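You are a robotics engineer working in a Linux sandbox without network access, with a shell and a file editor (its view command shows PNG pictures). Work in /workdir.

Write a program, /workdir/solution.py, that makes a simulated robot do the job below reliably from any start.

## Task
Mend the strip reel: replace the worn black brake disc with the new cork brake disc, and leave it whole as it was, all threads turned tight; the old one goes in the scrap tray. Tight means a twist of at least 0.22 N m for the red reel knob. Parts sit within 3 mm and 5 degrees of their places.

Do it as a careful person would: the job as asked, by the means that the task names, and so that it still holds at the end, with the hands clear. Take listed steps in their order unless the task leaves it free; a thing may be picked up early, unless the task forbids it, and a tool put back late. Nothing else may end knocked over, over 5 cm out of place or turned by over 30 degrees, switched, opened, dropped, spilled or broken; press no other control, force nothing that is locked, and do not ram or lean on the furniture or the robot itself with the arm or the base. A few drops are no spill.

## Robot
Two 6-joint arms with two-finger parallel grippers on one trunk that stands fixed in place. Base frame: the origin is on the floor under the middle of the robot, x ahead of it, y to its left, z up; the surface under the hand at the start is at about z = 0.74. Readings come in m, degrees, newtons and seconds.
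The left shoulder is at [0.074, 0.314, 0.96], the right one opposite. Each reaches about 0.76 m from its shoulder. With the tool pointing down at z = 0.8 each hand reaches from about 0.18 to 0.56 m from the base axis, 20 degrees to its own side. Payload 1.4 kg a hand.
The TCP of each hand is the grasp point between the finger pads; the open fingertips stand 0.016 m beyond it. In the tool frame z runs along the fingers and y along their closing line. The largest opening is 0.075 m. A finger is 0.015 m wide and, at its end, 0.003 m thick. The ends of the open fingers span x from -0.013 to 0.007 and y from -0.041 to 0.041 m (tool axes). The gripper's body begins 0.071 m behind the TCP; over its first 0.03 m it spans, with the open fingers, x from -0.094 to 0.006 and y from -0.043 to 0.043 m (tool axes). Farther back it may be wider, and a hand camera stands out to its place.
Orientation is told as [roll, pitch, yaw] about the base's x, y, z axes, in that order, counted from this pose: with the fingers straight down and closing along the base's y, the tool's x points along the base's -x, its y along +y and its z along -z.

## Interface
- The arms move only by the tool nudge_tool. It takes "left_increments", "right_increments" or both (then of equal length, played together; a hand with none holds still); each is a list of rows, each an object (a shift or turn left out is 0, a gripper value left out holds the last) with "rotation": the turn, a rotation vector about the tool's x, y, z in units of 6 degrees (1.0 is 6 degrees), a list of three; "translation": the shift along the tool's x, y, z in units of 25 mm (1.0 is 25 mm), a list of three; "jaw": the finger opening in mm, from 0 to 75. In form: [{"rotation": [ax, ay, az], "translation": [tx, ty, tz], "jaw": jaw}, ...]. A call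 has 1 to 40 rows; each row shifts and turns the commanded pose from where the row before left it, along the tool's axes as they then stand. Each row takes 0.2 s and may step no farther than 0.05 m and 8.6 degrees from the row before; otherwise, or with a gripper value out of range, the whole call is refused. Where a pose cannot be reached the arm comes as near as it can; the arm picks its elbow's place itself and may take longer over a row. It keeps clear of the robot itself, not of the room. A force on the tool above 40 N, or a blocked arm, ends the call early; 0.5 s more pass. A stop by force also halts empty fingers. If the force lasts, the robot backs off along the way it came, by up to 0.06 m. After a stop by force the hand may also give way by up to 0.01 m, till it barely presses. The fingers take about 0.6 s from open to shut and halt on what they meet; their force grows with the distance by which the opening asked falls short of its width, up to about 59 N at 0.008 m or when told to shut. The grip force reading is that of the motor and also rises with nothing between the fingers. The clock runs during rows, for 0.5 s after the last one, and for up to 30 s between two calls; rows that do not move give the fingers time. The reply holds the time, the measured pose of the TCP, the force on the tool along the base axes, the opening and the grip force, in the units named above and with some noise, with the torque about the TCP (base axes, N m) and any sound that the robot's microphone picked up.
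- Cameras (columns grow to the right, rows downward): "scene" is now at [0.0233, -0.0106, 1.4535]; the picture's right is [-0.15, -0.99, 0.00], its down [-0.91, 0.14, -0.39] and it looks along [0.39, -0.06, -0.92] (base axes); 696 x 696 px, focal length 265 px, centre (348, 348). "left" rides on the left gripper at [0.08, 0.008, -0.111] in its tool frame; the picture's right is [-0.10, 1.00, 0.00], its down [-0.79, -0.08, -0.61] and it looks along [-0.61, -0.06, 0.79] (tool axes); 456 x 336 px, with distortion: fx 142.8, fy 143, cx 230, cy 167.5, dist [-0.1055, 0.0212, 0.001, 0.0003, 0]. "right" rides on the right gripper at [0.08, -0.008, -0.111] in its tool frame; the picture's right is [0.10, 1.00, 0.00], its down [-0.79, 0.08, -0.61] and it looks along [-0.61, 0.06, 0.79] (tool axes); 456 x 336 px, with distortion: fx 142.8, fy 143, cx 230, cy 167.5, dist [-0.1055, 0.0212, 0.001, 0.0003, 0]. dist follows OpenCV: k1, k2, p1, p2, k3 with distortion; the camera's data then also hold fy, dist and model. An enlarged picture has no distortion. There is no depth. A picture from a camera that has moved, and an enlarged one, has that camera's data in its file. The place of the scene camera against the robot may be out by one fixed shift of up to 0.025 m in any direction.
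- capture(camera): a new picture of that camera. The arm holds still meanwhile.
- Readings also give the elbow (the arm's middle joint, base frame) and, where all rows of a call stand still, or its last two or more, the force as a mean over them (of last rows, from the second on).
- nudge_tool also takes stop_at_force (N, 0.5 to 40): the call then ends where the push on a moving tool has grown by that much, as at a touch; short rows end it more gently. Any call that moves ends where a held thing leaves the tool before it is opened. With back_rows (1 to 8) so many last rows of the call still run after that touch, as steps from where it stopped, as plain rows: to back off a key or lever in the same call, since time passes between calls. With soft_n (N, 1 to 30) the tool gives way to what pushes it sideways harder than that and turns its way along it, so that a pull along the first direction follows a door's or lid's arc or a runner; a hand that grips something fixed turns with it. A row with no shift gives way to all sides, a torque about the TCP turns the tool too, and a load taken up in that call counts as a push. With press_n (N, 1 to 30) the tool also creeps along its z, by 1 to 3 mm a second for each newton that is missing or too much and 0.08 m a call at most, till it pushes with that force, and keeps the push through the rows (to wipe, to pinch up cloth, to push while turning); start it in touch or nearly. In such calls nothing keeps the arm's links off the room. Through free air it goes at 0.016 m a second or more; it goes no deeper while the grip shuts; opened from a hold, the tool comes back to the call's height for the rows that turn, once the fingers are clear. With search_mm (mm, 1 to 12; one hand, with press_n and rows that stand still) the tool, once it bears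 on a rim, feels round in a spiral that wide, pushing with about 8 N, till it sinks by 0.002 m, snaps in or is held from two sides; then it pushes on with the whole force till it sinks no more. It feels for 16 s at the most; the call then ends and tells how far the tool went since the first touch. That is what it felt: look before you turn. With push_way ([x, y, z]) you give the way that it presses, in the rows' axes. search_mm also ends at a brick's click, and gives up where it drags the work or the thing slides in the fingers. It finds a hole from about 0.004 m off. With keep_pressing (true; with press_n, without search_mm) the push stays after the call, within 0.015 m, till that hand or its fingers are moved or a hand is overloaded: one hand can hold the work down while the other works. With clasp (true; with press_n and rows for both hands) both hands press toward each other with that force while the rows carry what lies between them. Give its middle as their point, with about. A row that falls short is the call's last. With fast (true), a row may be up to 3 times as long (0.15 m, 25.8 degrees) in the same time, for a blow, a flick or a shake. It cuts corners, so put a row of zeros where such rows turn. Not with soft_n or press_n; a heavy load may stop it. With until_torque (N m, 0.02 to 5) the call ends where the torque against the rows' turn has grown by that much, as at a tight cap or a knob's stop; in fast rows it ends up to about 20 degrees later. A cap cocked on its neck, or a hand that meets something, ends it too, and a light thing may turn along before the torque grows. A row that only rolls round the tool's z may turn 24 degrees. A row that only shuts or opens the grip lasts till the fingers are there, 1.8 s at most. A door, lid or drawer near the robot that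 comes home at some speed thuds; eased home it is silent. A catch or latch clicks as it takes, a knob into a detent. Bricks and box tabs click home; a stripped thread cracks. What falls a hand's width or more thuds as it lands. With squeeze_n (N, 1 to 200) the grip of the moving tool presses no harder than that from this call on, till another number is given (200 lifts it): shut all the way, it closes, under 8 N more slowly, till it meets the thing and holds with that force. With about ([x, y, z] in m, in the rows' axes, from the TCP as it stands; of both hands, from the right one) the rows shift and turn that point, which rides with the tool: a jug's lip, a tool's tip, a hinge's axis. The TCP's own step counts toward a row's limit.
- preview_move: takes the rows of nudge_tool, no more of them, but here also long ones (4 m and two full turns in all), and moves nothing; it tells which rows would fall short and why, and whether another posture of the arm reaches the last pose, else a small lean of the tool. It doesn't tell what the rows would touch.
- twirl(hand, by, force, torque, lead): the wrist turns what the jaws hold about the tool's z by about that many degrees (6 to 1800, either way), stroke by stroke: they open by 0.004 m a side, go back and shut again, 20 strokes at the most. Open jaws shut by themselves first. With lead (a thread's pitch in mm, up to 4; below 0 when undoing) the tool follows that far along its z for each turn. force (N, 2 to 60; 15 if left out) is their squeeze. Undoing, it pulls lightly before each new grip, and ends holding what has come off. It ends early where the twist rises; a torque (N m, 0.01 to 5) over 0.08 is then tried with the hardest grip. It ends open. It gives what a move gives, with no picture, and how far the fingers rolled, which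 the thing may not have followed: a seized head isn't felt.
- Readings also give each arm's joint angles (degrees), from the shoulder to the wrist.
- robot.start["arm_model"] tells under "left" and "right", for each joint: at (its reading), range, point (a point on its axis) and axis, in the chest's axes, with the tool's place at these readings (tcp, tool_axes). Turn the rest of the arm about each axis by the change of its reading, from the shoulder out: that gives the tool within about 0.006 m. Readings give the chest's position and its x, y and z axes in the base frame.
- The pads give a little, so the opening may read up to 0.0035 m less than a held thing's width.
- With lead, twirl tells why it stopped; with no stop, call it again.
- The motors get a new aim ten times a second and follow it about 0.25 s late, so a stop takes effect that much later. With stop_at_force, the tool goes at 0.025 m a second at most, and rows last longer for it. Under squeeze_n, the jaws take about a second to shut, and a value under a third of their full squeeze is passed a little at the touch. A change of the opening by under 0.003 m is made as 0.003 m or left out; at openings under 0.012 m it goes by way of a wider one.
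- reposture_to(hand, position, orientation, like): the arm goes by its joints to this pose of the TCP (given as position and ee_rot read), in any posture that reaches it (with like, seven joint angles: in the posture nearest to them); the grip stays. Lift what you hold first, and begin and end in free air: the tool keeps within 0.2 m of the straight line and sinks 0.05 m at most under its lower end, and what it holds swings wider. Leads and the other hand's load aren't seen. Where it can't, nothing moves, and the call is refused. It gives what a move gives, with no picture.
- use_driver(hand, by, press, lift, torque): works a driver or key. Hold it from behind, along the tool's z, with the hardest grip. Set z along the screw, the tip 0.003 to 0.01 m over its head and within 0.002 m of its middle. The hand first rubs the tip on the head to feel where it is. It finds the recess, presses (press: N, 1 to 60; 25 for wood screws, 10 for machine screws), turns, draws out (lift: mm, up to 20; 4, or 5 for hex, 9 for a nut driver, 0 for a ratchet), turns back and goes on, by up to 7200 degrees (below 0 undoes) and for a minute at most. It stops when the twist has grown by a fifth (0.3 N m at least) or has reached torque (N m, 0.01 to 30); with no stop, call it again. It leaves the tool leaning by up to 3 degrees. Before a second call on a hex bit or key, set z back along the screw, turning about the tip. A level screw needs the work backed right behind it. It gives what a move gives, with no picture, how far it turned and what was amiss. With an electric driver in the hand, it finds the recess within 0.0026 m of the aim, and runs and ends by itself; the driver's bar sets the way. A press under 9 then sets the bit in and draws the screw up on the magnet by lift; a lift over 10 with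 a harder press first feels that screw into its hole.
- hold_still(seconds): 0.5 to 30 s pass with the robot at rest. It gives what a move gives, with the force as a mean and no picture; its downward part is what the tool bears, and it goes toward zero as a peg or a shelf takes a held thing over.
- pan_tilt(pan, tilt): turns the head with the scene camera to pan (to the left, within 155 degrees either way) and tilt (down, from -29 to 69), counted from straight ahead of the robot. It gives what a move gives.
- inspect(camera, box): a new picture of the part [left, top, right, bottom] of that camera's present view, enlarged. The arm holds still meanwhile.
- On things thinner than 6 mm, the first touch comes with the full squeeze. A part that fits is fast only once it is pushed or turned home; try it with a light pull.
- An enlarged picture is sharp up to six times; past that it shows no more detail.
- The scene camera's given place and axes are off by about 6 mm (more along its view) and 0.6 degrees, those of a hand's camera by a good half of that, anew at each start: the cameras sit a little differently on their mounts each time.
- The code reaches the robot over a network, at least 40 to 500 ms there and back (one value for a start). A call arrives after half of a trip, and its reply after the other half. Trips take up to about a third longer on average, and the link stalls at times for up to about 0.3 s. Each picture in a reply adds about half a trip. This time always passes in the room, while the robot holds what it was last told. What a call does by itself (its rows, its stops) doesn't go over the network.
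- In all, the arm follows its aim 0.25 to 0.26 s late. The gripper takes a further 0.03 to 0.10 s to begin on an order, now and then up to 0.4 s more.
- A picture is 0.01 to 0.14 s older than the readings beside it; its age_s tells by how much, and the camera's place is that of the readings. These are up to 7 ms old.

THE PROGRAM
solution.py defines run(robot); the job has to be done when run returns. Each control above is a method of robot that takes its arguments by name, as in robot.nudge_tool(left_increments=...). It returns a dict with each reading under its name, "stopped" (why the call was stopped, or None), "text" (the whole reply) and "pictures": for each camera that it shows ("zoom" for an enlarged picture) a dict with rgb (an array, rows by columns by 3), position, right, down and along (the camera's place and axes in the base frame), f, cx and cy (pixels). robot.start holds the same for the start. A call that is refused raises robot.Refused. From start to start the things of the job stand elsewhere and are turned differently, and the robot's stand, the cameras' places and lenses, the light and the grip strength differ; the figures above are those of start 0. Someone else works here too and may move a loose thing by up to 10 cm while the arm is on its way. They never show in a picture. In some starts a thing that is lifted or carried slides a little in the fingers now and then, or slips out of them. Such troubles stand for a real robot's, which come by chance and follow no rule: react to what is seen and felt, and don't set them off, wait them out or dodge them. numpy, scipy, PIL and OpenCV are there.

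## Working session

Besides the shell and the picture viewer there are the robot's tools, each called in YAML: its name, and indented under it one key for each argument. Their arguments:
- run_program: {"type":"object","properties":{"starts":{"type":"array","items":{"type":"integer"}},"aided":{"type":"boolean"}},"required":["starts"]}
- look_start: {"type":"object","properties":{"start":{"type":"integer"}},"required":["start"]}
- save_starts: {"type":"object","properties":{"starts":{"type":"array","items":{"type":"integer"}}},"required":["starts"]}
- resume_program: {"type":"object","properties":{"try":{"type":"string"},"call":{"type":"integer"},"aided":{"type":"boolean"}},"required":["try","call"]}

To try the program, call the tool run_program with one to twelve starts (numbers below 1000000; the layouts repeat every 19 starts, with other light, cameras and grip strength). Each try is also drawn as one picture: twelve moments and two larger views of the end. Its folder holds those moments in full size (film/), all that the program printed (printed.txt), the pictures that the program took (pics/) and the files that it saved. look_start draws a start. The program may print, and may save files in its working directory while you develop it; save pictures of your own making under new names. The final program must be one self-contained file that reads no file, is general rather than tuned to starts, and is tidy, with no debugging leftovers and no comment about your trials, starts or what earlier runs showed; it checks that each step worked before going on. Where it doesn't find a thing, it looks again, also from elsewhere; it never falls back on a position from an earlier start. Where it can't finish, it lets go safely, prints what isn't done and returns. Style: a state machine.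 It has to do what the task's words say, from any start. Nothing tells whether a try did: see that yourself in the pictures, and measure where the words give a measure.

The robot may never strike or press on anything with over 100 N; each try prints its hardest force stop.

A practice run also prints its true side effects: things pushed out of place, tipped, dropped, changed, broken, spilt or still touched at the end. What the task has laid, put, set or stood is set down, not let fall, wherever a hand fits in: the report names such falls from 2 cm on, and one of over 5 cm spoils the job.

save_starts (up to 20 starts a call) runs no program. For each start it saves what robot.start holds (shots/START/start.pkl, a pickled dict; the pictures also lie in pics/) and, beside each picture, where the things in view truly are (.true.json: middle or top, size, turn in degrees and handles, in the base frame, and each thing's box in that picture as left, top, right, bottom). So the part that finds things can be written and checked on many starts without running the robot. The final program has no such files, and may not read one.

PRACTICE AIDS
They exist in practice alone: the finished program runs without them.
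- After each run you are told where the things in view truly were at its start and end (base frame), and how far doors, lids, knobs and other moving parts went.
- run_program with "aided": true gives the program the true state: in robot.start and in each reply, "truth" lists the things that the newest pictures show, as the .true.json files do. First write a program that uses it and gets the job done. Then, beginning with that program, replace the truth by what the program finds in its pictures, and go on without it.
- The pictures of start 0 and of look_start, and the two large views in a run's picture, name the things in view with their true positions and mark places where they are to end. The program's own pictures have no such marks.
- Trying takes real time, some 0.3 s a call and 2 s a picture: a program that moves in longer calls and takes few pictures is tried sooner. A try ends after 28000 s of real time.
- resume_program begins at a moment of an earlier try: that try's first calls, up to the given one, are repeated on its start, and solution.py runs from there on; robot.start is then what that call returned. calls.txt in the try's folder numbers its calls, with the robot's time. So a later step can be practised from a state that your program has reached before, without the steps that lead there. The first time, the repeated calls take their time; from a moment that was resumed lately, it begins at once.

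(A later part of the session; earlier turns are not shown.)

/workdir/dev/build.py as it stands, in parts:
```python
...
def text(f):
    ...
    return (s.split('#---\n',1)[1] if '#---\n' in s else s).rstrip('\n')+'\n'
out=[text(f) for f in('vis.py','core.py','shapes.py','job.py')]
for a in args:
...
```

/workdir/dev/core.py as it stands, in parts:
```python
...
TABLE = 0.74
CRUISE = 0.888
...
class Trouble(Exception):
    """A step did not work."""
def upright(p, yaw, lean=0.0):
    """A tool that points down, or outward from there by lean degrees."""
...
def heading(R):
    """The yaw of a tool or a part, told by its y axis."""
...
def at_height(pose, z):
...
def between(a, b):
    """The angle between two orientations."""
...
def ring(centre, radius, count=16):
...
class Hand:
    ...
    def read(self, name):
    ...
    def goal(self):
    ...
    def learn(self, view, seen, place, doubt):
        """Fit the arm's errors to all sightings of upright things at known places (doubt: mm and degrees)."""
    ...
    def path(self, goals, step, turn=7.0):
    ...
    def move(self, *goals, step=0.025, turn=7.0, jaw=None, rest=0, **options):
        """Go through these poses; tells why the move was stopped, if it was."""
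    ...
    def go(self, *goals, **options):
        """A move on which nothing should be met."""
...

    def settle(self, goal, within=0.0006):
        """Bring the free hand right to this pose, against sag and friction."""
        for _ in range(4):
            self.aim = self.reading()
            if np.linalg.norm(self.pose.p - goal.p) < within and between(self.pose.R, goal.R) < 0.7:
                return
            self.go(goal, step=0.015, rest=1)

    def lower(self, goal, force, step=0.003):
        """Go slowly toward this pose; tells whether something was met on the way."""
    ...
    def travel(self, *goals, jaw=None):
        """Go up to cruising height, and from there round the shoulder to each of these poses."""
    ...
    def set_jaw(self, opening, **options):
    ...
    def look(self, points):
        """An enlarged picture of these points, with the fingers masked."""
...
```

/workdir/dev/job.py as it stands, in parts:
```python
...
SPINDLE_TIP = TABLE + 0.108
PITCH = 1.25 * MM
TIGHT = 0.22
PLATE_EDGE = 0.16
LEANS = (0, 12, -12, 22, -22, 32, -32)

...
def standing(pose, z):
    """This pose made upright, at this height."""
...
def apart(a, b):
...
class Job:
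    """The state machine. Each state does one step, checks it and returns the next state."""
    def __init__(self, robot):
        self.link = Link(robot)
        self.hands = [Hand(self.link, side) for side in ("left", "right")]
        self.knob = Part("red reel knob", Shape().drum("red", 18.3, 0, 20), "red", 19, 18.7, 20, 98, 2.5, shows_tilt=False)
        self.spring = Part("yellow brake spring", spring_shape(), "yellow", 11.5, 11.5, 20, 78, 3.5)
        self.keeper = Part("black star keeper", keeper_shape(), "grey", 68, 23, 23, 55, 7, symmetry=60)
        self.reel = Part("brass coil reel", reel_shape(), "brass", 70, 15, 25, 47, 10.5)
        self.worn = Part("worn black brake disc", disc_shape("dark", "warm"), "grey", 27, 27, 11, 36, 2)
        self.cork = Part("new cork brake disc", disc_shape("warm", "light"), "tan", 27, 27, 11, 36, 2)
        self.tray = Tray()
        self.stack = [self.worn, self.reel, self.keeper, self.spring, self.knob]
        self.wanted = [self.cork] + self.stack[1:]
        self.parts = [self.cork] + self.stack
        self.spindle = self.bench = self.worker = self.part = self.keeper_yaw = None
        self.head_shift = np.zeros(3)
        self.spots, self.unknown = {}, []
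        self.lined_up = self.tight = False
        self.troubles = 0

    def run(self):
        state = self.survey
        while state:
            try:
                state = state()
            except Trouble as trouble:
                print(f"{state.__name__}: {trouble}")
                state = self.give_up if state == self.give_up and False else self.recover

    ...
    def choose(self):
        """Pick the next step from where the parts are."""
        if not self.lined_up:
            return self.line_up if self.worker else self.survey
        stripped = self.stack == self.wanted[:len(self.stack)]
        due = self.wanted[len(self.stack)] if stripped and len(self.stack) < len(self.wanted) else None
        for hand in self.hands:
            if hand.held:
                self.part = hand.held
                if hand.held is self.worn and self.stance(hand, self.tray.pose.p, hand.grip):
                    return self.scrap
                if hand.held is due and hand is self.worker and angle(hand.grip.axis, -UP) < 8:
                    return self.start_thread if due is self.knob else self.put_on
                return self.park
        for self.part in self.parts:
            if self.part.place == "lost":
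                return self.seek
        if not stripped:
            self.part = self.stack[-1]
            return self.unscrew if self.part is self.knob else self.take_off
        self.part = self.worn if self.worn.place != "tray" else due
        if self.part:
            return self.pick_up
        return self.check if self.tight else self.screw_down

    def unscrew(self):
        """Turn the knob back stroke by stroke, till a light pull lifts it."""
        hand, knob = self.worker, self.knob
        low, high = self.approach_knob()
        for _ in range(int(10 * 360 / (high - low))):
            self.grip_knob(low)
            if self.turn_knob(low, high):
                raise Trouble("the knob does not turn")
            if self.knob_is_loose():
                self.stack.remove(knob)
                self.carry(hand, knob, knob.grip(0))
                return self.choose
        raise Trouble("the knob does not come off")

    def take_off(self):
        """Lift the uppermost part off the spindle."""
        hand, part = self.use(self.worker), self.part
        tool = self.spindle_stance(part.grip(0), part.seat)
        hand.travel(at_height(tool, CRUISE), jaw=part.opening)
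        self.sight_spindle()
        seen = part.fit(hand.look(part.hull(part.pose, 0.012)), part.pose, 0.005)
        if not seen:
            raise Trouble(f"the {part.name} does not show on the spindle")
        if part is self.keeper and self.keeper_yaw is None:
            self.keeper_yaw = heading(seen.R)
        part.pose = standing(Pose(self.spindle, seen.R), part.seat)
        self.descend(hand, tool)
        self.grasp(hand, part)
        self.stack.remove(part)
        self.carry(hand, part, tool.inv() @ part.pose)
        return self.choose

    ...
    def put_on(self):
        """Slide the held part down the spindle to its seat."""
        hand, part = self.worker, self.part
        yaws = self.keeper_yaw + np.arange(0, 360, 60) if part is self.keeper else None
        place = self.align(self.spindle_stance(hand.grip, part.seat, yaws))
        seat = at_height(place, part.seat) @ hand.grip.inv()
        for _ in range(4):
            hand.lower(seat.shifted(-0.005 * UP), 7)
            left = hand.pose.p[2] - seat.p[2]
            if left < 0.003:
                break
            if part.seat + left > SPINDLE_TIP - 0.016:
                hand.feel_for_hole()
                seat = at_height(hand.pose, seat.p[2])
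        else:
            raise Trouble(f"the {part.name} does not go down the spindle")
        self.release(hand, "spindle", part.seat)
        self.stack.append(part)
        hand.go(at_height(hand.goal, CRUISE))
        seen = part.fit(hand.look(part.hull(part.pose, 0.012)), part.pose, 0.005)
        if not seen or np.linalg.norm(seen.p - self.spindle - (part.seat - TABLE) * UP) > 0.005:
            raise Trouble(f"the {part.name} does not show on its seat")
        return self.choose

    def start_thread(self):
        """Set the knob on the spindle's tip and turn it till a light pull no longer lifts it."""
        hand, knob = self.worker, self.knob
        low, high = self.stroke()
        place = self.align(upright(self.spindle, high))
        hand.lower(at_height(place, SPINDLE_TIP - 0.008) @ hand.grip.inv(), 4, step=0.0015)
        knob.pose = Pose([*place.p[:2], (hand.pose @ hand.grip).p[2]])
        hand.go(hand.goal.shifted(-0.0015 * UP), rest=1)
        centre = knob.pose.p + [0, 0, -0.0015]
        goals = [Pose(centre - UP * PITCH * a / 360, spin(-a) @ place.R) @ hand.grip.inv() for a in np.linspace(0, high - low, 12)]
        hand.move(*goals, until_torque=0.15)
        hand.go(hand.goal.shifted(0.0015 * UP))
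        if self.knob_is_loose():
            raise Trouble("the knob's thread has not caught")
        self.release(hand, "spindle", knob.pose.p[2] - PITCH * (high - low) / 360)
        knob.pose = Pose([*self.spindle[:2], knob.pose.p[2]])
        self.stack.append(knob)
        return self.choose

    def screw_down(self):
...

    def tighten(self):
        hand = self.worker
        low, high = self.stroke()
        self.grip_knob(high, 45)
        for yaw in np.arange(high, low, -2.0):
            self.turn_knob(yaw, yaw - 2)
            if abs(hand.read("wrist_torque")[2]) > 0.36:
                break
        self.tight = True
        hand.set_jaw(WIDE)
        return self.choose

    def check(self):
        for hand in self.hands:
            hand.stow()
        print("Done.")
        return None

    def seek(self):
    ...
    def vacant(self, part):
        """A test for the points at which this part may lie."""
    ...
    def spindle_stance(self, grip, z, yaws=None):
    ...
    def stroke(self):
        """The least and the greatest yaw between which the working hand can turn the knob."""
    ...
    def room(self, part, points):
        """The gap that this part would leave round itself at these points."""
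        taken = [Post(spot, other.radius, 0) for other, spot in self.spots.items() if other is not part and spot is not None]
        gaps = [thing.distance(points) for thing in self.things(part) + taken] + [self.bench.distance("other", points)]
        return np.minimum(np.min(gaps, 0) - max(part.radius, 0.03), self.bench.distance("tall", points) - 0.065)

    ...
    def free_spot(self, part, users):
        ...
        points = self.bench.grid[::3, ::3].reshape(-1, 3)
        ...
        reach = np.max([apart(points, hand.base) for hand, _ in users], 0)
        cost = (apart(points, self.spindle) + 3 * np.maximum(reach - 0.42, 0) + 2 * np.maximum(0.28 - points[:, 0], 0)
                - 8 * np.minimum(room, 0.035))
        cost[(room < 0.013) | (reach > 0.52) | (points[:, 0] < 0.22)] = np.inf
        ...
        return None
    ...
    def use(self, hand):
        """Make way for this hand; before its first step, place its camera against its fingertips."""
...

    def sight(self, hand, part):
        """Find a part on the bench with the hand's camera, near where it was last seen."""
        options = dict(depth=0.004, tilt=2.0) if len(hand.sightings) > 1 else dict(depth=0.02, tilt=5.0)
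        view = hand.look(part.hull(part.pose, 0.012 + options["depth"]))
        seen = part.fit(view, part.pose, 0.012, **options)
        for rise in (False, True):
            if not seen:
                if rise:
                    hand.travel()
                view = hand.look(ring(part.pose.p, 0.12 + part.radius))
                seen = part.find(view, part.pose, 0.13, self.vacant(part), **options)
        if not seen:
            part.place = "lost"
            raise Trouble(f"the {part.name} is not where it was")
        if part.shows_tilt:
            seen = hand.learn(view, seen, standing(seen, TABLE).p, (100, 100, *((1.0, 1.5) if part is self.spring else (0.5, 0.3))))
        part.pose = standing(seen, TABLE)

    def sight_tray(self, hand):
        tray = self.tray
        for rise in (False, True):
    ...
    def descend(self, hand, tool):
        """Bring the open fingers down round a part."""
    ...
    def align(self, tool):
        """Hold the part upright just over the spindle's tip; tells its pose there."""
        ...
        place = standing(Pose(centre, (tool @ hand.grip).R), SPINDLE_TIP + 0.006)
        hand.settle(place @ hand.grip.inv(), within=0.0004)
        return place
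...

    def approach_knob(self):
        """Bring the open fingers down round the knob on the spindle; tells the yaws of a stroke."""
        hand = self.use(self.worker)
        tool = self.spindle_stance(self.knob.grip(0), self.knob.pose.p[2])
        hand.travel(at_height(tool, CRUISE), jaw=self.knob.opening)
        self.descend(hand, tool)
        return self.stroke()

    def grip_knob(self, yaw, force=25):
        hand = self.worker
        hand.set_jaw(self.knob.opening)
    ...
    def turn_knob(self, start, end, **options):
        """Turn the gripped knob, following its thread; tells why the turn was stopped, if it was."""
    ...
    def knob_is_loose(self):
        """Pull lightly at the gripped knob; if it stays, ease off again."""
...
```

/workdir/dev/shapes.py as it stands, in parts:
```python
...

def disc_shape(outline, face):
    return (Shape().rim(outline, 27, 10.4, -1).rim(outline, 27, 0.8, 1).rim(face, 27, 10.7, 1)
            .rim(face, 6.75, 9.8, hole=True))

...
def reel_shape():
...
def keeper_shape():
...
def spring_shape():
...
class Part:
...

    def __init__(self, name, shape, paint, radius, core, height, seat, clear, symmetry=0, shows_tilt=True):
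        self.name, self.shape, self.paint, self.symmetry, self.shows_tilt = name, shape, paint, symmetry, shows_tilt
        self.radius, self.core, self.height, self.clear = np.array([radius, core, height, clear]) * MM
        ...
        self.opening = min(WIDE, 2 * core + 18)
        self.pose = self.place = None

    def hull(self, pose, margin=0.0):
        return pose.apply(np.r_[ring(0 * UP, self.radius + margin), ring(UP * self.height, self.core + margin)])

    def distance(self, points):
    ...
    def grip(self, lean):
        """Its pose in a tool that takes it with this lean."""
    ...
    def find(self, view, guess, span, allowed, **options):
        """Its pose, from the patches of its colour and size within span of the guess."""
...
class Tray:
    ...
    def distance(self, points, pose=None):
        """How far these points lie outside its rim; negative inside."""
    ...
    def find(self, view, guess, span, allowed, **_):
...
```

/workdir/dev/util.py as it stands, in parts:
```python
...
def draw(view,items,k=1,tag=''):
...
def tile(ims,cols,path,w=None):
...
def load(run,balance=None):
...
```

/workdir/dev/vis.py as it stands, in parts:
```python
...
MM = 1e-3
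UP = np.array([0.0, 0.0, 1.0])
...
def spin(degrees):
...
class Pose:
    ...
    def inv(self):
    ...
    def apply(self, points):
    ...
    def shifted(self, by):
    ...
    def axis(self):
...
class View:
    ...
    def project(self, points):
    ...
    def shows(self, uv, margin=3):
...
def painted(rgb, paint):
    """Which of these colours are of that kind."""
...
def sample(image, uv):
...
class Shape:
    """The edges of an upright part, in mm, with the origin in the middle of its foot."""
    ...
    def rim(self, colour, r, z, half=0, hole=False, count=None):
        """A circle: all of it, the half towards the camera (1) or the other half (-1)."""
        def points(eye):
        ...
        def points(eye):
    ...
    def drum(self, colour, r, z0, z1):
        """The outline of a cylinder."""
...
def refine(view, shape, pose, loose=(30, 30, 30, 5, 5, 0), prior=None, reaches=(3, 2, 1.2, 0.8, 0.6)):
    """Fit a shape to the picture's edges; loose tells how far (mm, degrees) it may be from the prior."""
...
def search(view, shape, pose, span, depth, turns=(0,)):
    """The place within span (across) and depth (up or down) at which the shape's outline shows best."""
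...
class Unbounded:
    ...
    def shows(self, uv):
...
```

```bash
cd /workdir
cat > dev/tr.sh <<'EOF'
#!/bin/bash
# tr.sh RUN FROM_PATTERN NLINES
sed -n "/$2/,\$p" /workdir/runs/$1/trace.txt | head -${3:-40} | sed -e 's/ *{"\(left\|right\) joints allow[^}]*}//' -e 's/stopped in row \([0-9]*\) ([a-z ]*): /STOP\1 /' -e 's/the force on the tool changed by as much as was asked.*/force/' -e "s/{'stop_at_force': \([0-9]*\)}/sf\1/" -e 's/  */ /g' | cut -c1-${4:-170}
EOF
chmod +x dev/tr.sh; dev/tr.sh 011_start18 '== put_on disc' 13; dev/tr.sh 011_start18 '== put_on reel' 13; dev/tr.sh 011_start0 '== park disc' 42
```

```text
== put_on disc call 252 t559
 #253 t566 l n24 p [427. 239.2 889.5] yaw -9.7 F [1.0, -0.4, 0.0] Tz -0.01 w 52.5 25.7
 fit v37 disc [426.9 239.4 870.2] d [ 0. -0. -0.] tilt [-0.2 0.2] yaw 105 true [426. 231. 870.5] 147.0 0
 spindle v38 [-0.2 -0.3 -0.4]
 #256 t568 l n3 p [429.4 239. 874.7] yaw -9.2 F [-0.6, -0.3, 0.0] Tz 0.02 w 52.5 26.1
 #257 t570 l n2 p [428.5 238.2 871.8] yaw -9.3 F [-0.5, 0.3, -0.7] Tz -0.01 w 52.5 26.6
 #258 t571 l n2 p [427.7 238.4 872. ] yaw -9.2 F [1.3, -0.2, -0.3] Tz 0.01 w 52.5 26.2
 #259 t573 l n2 p [429. 238.7 873.4] yaw -9.6 F [-0.7, -0.1, 0.1] Tz 0.02 w 52.5 26.0
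 #260 t579 l n29 sf7 p [428.9 238.9 793.2] yaw -9.7 F [-0.7, 0.1, 3.0] Tz -0.05 w 52.5 25.6
 #261 t581 l n2 p [428.9 239.2 793. ] yaw -9.7 F [0.5, 0.5, 0.5] Tz 0.0 w 71.6 0.1
 #262 t583 l n6 p [428.4 239.3 835.6] yaw -9.7 F [0.1, -0.6, -0.3] Tz 0.02 w 71.6 0.1
 #263 t585 l n3 p [427.6 239. 887.9] yaw -9.8 F [0.4, 0.4, -1.2] Tz 0.0 w 71.6 0.1
 fit v39 disc [428.8 238.9 776.7] d [0. 0.1 0.7] tilt [-0.1 0.1] yaw 105 true [428. 230. 775.5] 147.0 0
== put_on reel call 281 t613
 #282 t616 l n9 p [429.2 237.3 888.5] yaw -9.5 F [-1.5, 0.5, -4.4] Tz -0.02 w 29.1 31.4
 fit v44 reel [428.5 237.5 861.1] d [-0. 0. -0.1] tilt [-0.1 0.5] yaw -1 true [428. 228. 860.5] -89.0 1
 spindle v45 None
 #285 t619 l n2 p [428.1 238.6 882.5] yaw -9.5 F [0.0, -1.0, -4.1] Tz 0.0 w 29.1 31.1
 #286 t620 l n2 p [428.7 238.8 880.7] yaw -9.1 F [-0.6, 0.4, -3.9] Tz -0.03 w 29.1 31.1
 #287 t622 l n2 p [429.5 238.7 880.8] yaw -9.4 F [-2.5, 0.3, -3.8] Tz 0.02 w 29.1 31.1
 #288 t623 l n2 p [429.1 238.4 880.9] yaw -9.5 F [0.6, 0.2, -4.2] Tz -0.01 w 29.1 31.7
 #289 t629 l n25 sf7 p [428.9 239.6 813.6] yaw -9.4 F [-1.7, -0.3, -0.2] Tz 0.01 w 29.1 31.7 STOP25 force
 #290 t631 l n2 p [429. 239.6 813.6] yaw -9.4 F [-0.9, 0.7, 0.6] Tz 0.0 w 48.1 0.0
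 #291 t633 l n6 p [428.9 239.4 857. ] yaw -9.4 F [0.0, -0.2, 0.1] Tz 0.02 w 48.1 0.1
 #292 t634 l n2 p [429.1 239.4 887. ] yaw -9.4 F [-0.3, -0.1, -1.2] Tz -0.02 w 48.1 0.0
 fit v46 reel [428.9 239.7 787.2] d [ 0.4 -0.1 0.2] tilt [-0.1 0. ] yaw -0 true [427. 231. 786.5] -89.0 0
== park disc call 221 t414
 #222 t418 l n11 p [288.9 37. 888.5] yaw -59.1 F [1.0, -1.5, 0.3] Tz -0.02 w 52.5 27.5
 #223 t419 l n5 p [289.8 35.5 794. ] yaw -59.2 F [-1.0, 0.5, 0.4] Tz -0.01 w 52.5 27.1
 fit v32 disc [289.6 35.5 776. ] d [ 0. -0. -0.1] tilt [-0. 0.2] yaw -43 true [284. 32. 777.5] -126.0 0
 #225 t420 l n2 p [289.7 34.5 787.6] yaw -59.3 F [0.1, -0.2, 0.1] Tz -0.01 w 52.5 27.2
 #226 t424 l n15 sf4 p [289.1 35.4 757.1] yaw -59.0 F [-0.1, 0.3, -0.4] Tz 0.02 w 52.5 27.5 STOP13 force
 #227 t425 l n2 p [288.7 35.2 756.6] yaw -59.1 F [-0.2, 0.2, 0.3] Tz 0.02 w 71.7 0.0
 #228 t427 l n6 p [288.2 36. 799.6] yaw -59.1 F [0.3, -0.5, -0.8] Tz -0.02 w 71.7 0.1
 fit v33 disc [288.6 35.2 739.9] d [-0.3 -0.4 -0.1] tilt [-0.2 0.3] yaw -43 true [283. 32. 739.5] -126.0 0
== pick_up disc call 229 t427
 #230 t435 l n37 p [218.5 499.1 979.9] yaw 30.2 F [0.2, 0.4, -0.2] Tz 0.04 w 71.7 0.1
 #231 t439 r n17 p [ 429.6 -254.7 908.3] yaw 7.3 F [1.3, 0.7, 0.5] Tz -0.03 w 75.0 0.0
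 #232 t441 r n4 p [ 428.4 -254.1 842.2] yaw 7.2 F [0.5, -0.3, 0.5] Tz 0.03 w 75.0 0.1
 tips right True [-3.9 0.8 -0.9]
 #234 t445 r n17 p [288.6 35.8 886.4] yaw 95.4 F [0.0, -0.2, -0.7] Tz -0.01 w 72.0 0.1
 fit v35 disc NONE true [283. 32. 739.5] -126.0 0
 fit v36 disc NONE true [283. 32. 739.5] -126.0 0
 fit v36 disc NONE true [283. 32. 739.5] -126.0 0
 fit v36 disc NONE true [283. 32. 739.5] -126.0 0
 fit v36 disc NONE true [283. 32. 739.5] -126.0 0
 #237 t447 r n2 p [288.6 36.3 887.8] yaw 95.5 F [-0.7, -1.0, -0.8] Tz 0.01 w 72.0 0.0
 fit v37 disc NONE true [283. 32. 739.5] -126.0 0
 fit v37 disc NONE true [283. 32. 739.5] -126.0 0
 fit v37 disc NONE true [283. 32. 739.5] -126.0 0
 fit v37 disc NONE true [283. 32. 739.5] -126.0 0
!! the worn black brake disc is not where it was
== recover disc call 238 t447
 #239 t449 l n2 p [218.8 499.4 980. ] yaw 30.3 F [1.2, 0.1, 0.0] Tz -0.02 w 74.7 0.1
 #240 t450 r n2 p [289.1 35.4 887.4] yaw 95.4 F [0.0, 0.2, 0.2] Tz 0.02 w 75.0 0.0
== seek disc call 240 t450
 #241 t458 r n36 p [ 221.9 -499.5 979.9] yaw -29.5 F [-0.2, 0.8, -0.5] Tz 0.01 w 75.0 0.0
 fit v38 disc [285.3 31.2 744. ] d [-4.2 -1.1 4. ] tilt [-0. 0.] yaw -0 true [283. 32. 739.5] -126.0 0
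== pick_up disc call 244 t459
 #245 t466 r n29 p [286.3 29.8 891.3] yaw 15.6 F [0.9, 0.4, -1.1] Tz 0.01 w 72.0 0.1
 fit v39 disc NONE true [283. 32. 739.5] -126.0 0
 fit v40 disc [276.4 59.3 746.8] d [-2.4 -4. 6.8] tilt [ 2.8 -1.8] yaw -0 true [283. 32. 739.5] -126.0 0
== pick_up disc call 247 t466
 #248 t469 r n9 p [284.6 54.4 887. ] yaw 57.6 F [-0.9, -0.9, -0.6] Tz -0.01 w 72.0 0.0
 fit v41 disc [279.7 59.7 735.2] d [-3.4 5. -4.8] tilt [-2.2 -2.8] yaw 0 true [283. 32. 739.5] -126.0 0
 #250 t471 r n5 p [276.1 58.7 797.5] yaw 57.6 F [0.1, 0.3, 0.3] Tz 0.03 w 72.0 0.0
 fit v42 disc [270. 57. 740.3] d [-4.7 -1.1 0.3] tilt [-2.1 -2. ] yaw -4 true [283. 32. 739.5] -126.0 0
 #252 t472 r n2 p [267.4 54.9 786.2] yaw 57.9 F [0.3, 1.0, -1.4] Tz -0.04 w 72.0 0.2
```

```bash
cd /workdir/dev; cat > vw.py <<'EOF'
# vw.py RUN:i,j,k ... : montage of views with their fits
from util import *
import job as J, sys
class R:
    start=pickle.load(open('/workdir/shots/0/start.pkl','rb')); Refused=Exception
JOB=J.Job(R); PARTS={p.name:p for p in JOB.parts}
if __name__=='__main__':
    ims=[]
    for a in sys.argv[1:]:
        run,idx=a.split(':'); log,V=load(run)
        for i in idx.split(','):
            v=V[int(i)]; items=[(PARTS[n].shape,J.Pose(*p)) for n,p,g in v.fits if p is not None]
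            im=draw(v,items,1,'%s v%s'%(run,i)); k=420/max(im.shape[:2]); im=cv2.resize(im,None,fx=k,fy=k,interpolation=cv2.INTER_AREA if k<1 else cv2.INTER_CUBIC)
            ims.append(np.pad(im,((0,0),(0,420-im.shape[1]),(0,0))))
    tile(ims,min(4,len(ims)),'../v/a.png')
EOF
python3 vw.py 011_start0:35,36,37,39,40,41,42,33; ./tr.sh 011_start0 '#252' 14
```

```text
 #252 t472 r n2 p [267.4 54.9 786.2] yaw 57.9 F [0.3, 1.0, -1.4] Tz -0.04 w 72.0 0.2
 #253 t473 r n2 p [267.3 55.9 787.8] yaw 57.9 F [0.4, 0.1, 0.3] Tz 0.01 w 72.0 0.2
 #254 t475 r n7 sf6 p [266.8 55.1 760.6] yaw 57.8 F [-0.8, -0.6, 0.0] Tz -0.04 w 72.0 0.1
 #255 t476 r n2 p [266.9 55.4 757.7] yaw 57.8 F [-0.6, -1.0, -0.2] Tz -0.02 w 72.0 0.0
 fit v43 disc [267.9 54.7 740.2] d [ 0.5 -0.9 0.2] tilt [-0.6 -0.5] yaw -6 true [283. 32. 739.5] -126.0 0
 #257 t477 r n2 p [267.7 55.6 757.7] yaw 57.8 F [-0.2, -0.7, 0.3] Tz 0.01 w 72.0 0.0
 #258 t478 r n2 p [266.9 54. 756.6] yaw 58.2 F [1.2, 0.6, -1.6] Tz -0.04 w 72.0 0.0
 #259 t479 r n2 p [267.3 54.3 757.8] yaw 58.1 F [0.3, -1.9, 0.7] Tz 0.01 w 72.0 0.0
 #260 t481 r n2 {'squeeze_n': 30} p [268. 55.4 759. ] yaw 57.9 F [0.6, 0.1, -0.4] Tz 0.02 w 51.3 29.0
 #261 t485 r n18 p [267.2 54.3 887.2] yaw 58.0 F [0.4, -0.6, -0.6] Tz -0.03 w 51.3 28.5
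 fit v44 disc [265.1 53. 868.6] d [-1. -2.1 0.1] tilt [-0.3 -0.6] yaw -6 true [281. 32. 867.5] -130.0 2
== scrap disc call 262 t485
 #263 t488 r n10 p [ 371.8 -116.6 888.1] yaw 30.2 F [0.7, 0.6, -0.2] Tz 0.02 w 51.3 28.4
 #265 t490 r n5 p [ 378. -105.1 806.1] yaw 29.9 F [0.4, 0.7, 0.6] Tz 0.02 w 51.3 28.8
```

View /workdir/v/a.png

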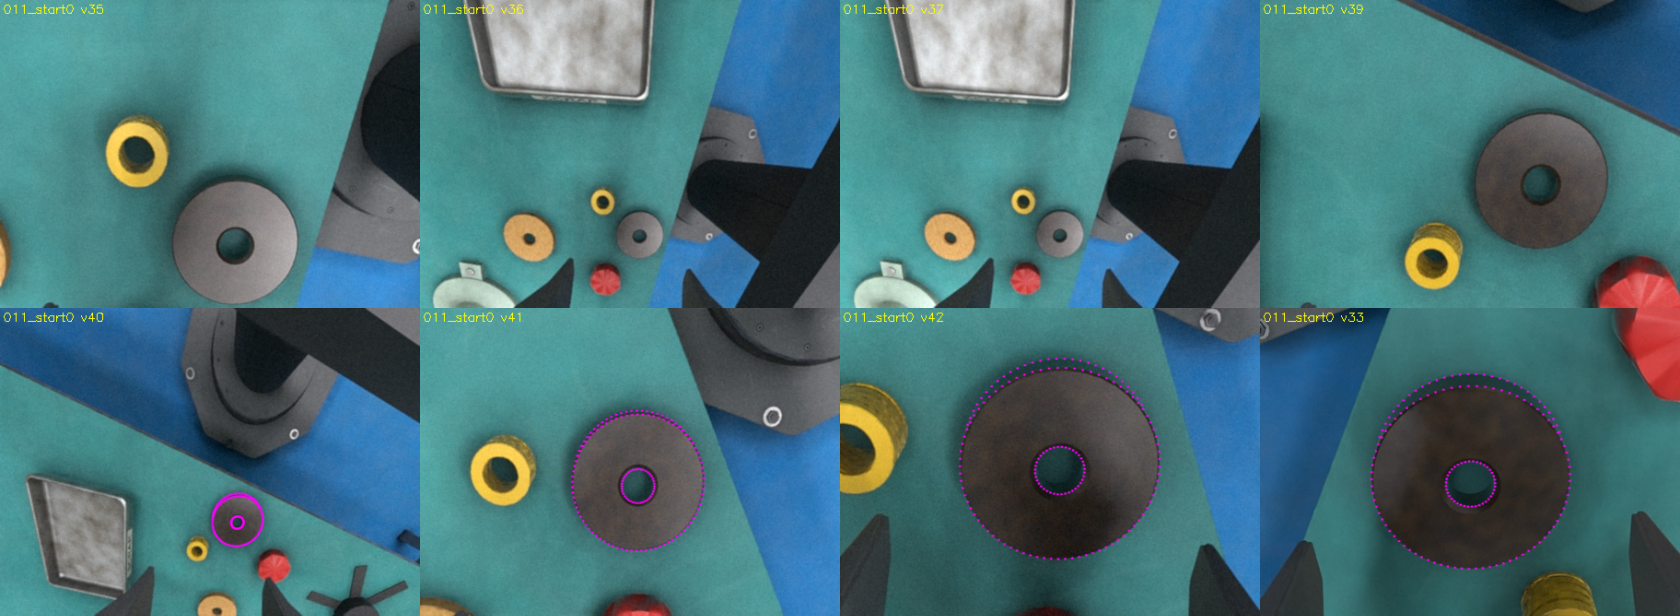

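```bash
cd /workdir/dev; python3 - <<'EOF'
import re
def sub(f,pairs):
    s=open(f).read()
    for a,b in pairs:
        assert s.count(a)==1,(f,s.count(a),a)
        s=s.replace(a,b)
    open(f,'w').write(s)
open('ed.py','w').write('''def sub(f,*pairs):
    f='/workdir/dev/'+f; s=open(f).read()
    for a,b in pairs:
        assert s.count(a)==1,(f,s.count(a),a)
        s=s.replace(a,b)
    open(f,'w').write(s)
def method(f,name,text):
    """replace (or delete) the method of that name"""
    import re
    f='/workdir/dev/'+f; s=open(f).read()
    m=list(re.finditer(r'^    def %s\\(.*?(?=^    def |^    # |^    @|^\\S|\\Z)'%name,s,re.S|re.M)); assert len(m)==1,(name,len(m))
    m=m[0]; old=m.group(0); tail=old[len(old.rstrip('\\n')):]
    s=s[:m.start()]+(text.strip('\\n')+tail if text else '')+s[m.end():]
    open(f,'w').write(s)
''')
EOF
python3 - <<'EOF'
import sys; sys.path.insert(0,'/workdir/dev')
from ed import *
sub('shapes.py',('''def disc_shape(outline, face):
    return (Shape().rim(outline, 27, 10.4, -1).rim(outline, 27, 0.8, 1).rim(face, 27, 10.7, 1)
            .rim(face, 6.75, 9.8, hole=True))''','''def disc_shape(top, foot, face):
    return (Shape().rim(top, 27, 10.4, -1).rim(foot, 27, 0.8, 1).rim(face, 27, 10.7, 1)
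            .rim(face, 6.75, 9.8, hole=True))'''),
('name, shape, paint, radius','name, shapes, paint, radius'),
('self.name, self.shape, self.paint, self.symmetry, self.shows_tilt = name, shape, paint','self.name, self.shapes, self.paint, self.symmetry, self.shows_tilt = name, shapes, paint'),
('''        self.pose = self.place = None

    def hull(self, pose, margin=0.0):
        return pose.apply(np.r_[ring(0''','''        self.pose = self.place = None
        self.yaw = None

    def hull(self, pose, margin=0.0):
        return pose.apply(np.r_[ring(0'''))
method('shapes.py','fit','''
    def fit(self, view, guess, span, depth=0.004, tilt=3.0):
        """Its pose in this picture, if it lies within span of the guess."""
        turns = np.arange(0, self.symmetry, 5) - self.symmetry / 2 if self.symmetry else (0,)
        loose = (20, 20, 2 * depth / MM, *[tilt * self.shows_tilt] * 2, 5 if self.symmetry else 0)
        for shape in self.shapes:
            pose = search(view, shape, guess, span, depth, turns)
            pose, matched = refine(view, shape, pose, loose, Pose(guess.p, pose.R))
            uv = view.project(pose.apply(ring(UP * self.face, 0.8 * self.blob, 40)))
            colours = sample(view.rgb, uv[:, None])[view.shows(uv), 0]
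            if matched > 0.55 and len(colours) >= 8 and painted(colours, self.paint).mean() > 0.35:
                return pose
        return None
''')
sub('core.py',('''    def settle(self, goal, within=0.0006):
        """Bring the free hand right to this pose, against sag and friction."""
        for _ in range(4):''','''    def settle(self, goal, within=0.001):
        """Bring the free hand right to this pose, against sag and friction."""
        for _ in range(3):'''),('between(self.pose.R, goal.R) < 0.7','between(self.pose.R, goal.R) < 1.0'))
sub('job.py',
('Shape().drum("red", 18.3, 0, 20), "red"','[Shape().drum("red", 18.3, 0, 20)], "red"'),
('spring_shape(), ','[spring_shape()], '),('keeper_shape(), ','[keeper_shape()], '),('reel_shape(), ','[reel_shape()], '),
('disc_shape("dark", "warm"), "grey"','[disc_shape("warm", "dark", "warm"), disc_shape("dark", "dark", "warm")],\n                         "grey"'),
('disc_shape("warm", "light")','[disc_shape("warm", "warm", "light")]'),
('self.part = self.keeper_yaw = None','self.part = None'),
('''        if part is self.keeper and self.keeper_yaw is None:
            self.keeper_yaw = heading(seen.R)
''','''        if part.yaw is None:
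            part.yaw = heading(seen.R)
'''),
('yaws = self.keeper_yaw + np.arange(0, 360, 60) if part is self.keeper else None','yaws = None if part.yaw is None else part.yaw + np.arange(0, 360, part.symmetry or 360)'),
('''        for _ in range(int(10 * 360 / (high - low))):
            self.grip_knob(low)
            if self.turn_knob(low, high):
                raise Trouble("the knob does not turn")
            if self.knob_is_loose():
                self.stack.remove(knob)
''','''        self.tight = False
        for _ in range(int(10 * 360 / (high - low))):
            self.grip_knob(low)
            if self.turn_knob(low, high):
                raise Trouble("the knob does not turn")
            if self.knob_is_loose():
                self.stack.remove(knob)
'''),
('within=0.0004','within=0.0007'),
('''        cost = (apart(points, self.spindle) + 3 * np.maximum(reach - 0.42, 0) + 2 * np.maximum(0.28 - points[:, 0], 0)
                - 8 * np.minimum(room, 0.035))''','''        shared = np.max([apart(points, hand.base) for hand in self.hands], 0)
        cost = (apart(points, self.spindle) + 3 * np.maximum(reach - 0.42, 0) + 2 * np.maximum(0.28 - points[:, 0], 0)
                - 8 * np.minimum(room, 0.035) + 1.5 * np.maximum(0.55 - shared, 0) * (part in self.wanted[1:]))'''),
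('''[self.bench.distance("other", points)]
''','''[self.bench.distance("other", points) - 0.01]
'''),
('state = self.give_up if state == self.give_up and False else self.recover','state = self.recover'),
)
method('job.py','sight','''
    def sight(self, hand, part):
        """Find a part on the bench with the hand's camera, near where it was last seen."""
        options = dict(depth=0.004, tilt=2.0) if len(hand.sightings) > 1 else dict(depth=0.02, tilt=5.0)
        for attempt in range(3):
            if attempt == 2:
                hand.travel()
            rough = part.pose if attempt == 0 else part.find(
                hand.look(ring(part.pose.p, 0.12 + part.radius)), part.pose, 0.13, self.vacant(part), **options)
            view = rough and hand.look(part.hull(rough, 0.012 + options["depth"]))
            seen = rough and part.fit(view, rough if attempt and options["depth"] > 0.01 else standing(rough, TABLE), 0.012, **options)
            if seen:
                if part.shows_tilt:
                    doubt = (1.0, 1.5) if part is self.spring else (0.5, 0.3)
                    seen = hand.learn(view, seen, standing(seen, TABLE).p, (100, 100, *doubt))
                part.pose = standing(seen, TABLE)
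                return
        part.place = "lost"
        raise Trouble(f"the {part.name} is not where it was")
''')
method('job.py','start_thread','''
    def start_thread(self):
        """Set the knob on the spindle's tip and turn it till a light pull no longer lifts it."""
        hand, knob = self.worker, self.knob
        low, high = self.stroke()
        place = self.align(upright(self.spindle, high))
        hand.lower(at_height(place, SPINDLE_TIP - 0.008) @ hand.grip.inv(), 4, step=0.0015)
        foot = np.r_[place.p[:2], (hand.pose @ hand.grip).p[2]]
        pressed = (hand.goal @ hand.grip).p[2] - 0.0015
        hand.move(*[Pose([*foot[:2], pressed - PITCH * turn / 360], spin(-turn) @ place.R) @ hand.grip.inv()
                    for turn in np.linspace(0, high - low, 6)], turn=8.0, until_torque=0.15)
        hand.go(hand.goal.shifted(0.0015 * UP))
        if self.knob_is_loose():
            raise Trouble("the knob's thread has not caught")
        knob.pose, knob.place = Pose([*self.spindle[:2], (hand.pose @ hand.grip).p[2]]), "spindle"
        hand.held = None
        self.stack.append(knob)
        return self.screw_down
''')
method('job.py','tighten','''
    def tighten(self):
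        """Turn on in small steps, till the twist stays well over what is asked."""
        hand = self.worker
        low, high = self.stroke()
        self.grip_knob(high, 45)
        twists = [0.0]
        for yaw in np.arange(high, max(low, high - 50), -2.0):
            self.turn_knob(yaw, yaw - 2)
            twists.append(hand.read("wrist_torque")[2])
            if min(twists[-2:]) > TIGHT + TWIST_MARGIN:
                self.tight = True
                break
        hand.set_jaw(self.knob.opening)
        if not self.tight:
            raise Trouble("the knob's twist does not rise")
        return self.choose
''')
method('job.py','approach_knob','''
    def approach_knob(self):
        """Bring the open fingers down round the knob on the spindle; tells the yaws of a stroke."""
        hand = self.use(self.worker)
        tool = self.spindle_stance(self.knob.grip(0), self.knob.pose.p[2])
        if np.linalg.norm(hand.pose.p - tool.p) > 0.006:
            hand.travel(at_height(tool, CRUISE), jaw=self.knob.opening)
            self.descend(hand, tool)
        return self.stroke()
''')
sub('job.py',('TIGHT = 0.22\n','TIGHT = 0.22\nTWIST_MARGIN = 0.15\n'))
sub('vw.py',('PARTS[n].shape,','PARTS[n].shapes[0],'))
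EOF
cat > t20.py <<'EOF'
from vw import *
log,V=load('011_start0'); w=JOB.worn
for i in (35,36,39,41,42,33,43,44):
    v=V[i]; g=J.Pose(*v.fits[0][2]); p=w.find(v,g,.06,lambda g:True,depth=.02,tilt=5)
    print(i,p and (p.p*1000,np.degrees(p.axis[:2]),[J.refine(v,s,p)[1] for s in w.shapes]))
EOF
python3 t20.py; python3 build.py
```

```text
35 (array([270.71,  64.8 , 737.06]), array([ 0.28, -5.59]), [np.float64(0.7124183006535948), np.float64(0.5483870967741935)])
36 (array([270.94,  62.91, 740.26]), array([ 0.41, -2.39]), [np.float64(0.7450980392156863), np.float64(0.5032258064516129)])
39 (array([278.68,  61.69, 739.52]), array([-2.05, -6.08]), [np.float64(0.7919463087248322), np.float64(0.8169934640522876)])
41 (array([279.85,  60.84, 732.62]), array([-1.66, -5.81]), [np.float64(0.8163265306122449), np.float64(0.7315436241610739)])
42 (array([270.  ,  57.05, 740.26]), array([-2.19, -2.08]), [np.float64(0.9333333333333333), np.float64(0.94)])
33 (array([288.55,  35.2 , 739.87]), array([-0.14,  0.26]), [np.float64(0.9539473684210527), np.float64(0.9539473684210527)])
43 (array([267.93,  54.69, 740.2 ]), array([-0.73, -0.47]), [np.float64(0.868421052631579), np.float64(0.8486842105263158)])
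44 (array([265.07,  53.04, 868.64]), array([-0.28, -0.59]), [np.float64(0.8702290076335878), np.float64(0.8702290076335878)])
```

```bash
cd /workdir/dev; python3 - <<'EOF'
from ed import *
sub('job.py',('''                    doubt = (1.0, 1.5) if part is self.spring else (0.5, 0.3)
''','''                    blur = (np.linalg.norm(view.camera.p - seen.p) / 0.15) ** 2
                    doubt = blur * np.array((1.0, 1.5) if part is self.spring else (0.4, 0.3))
'''))
EOF
python3 build.py
```

```text
(no output)
```

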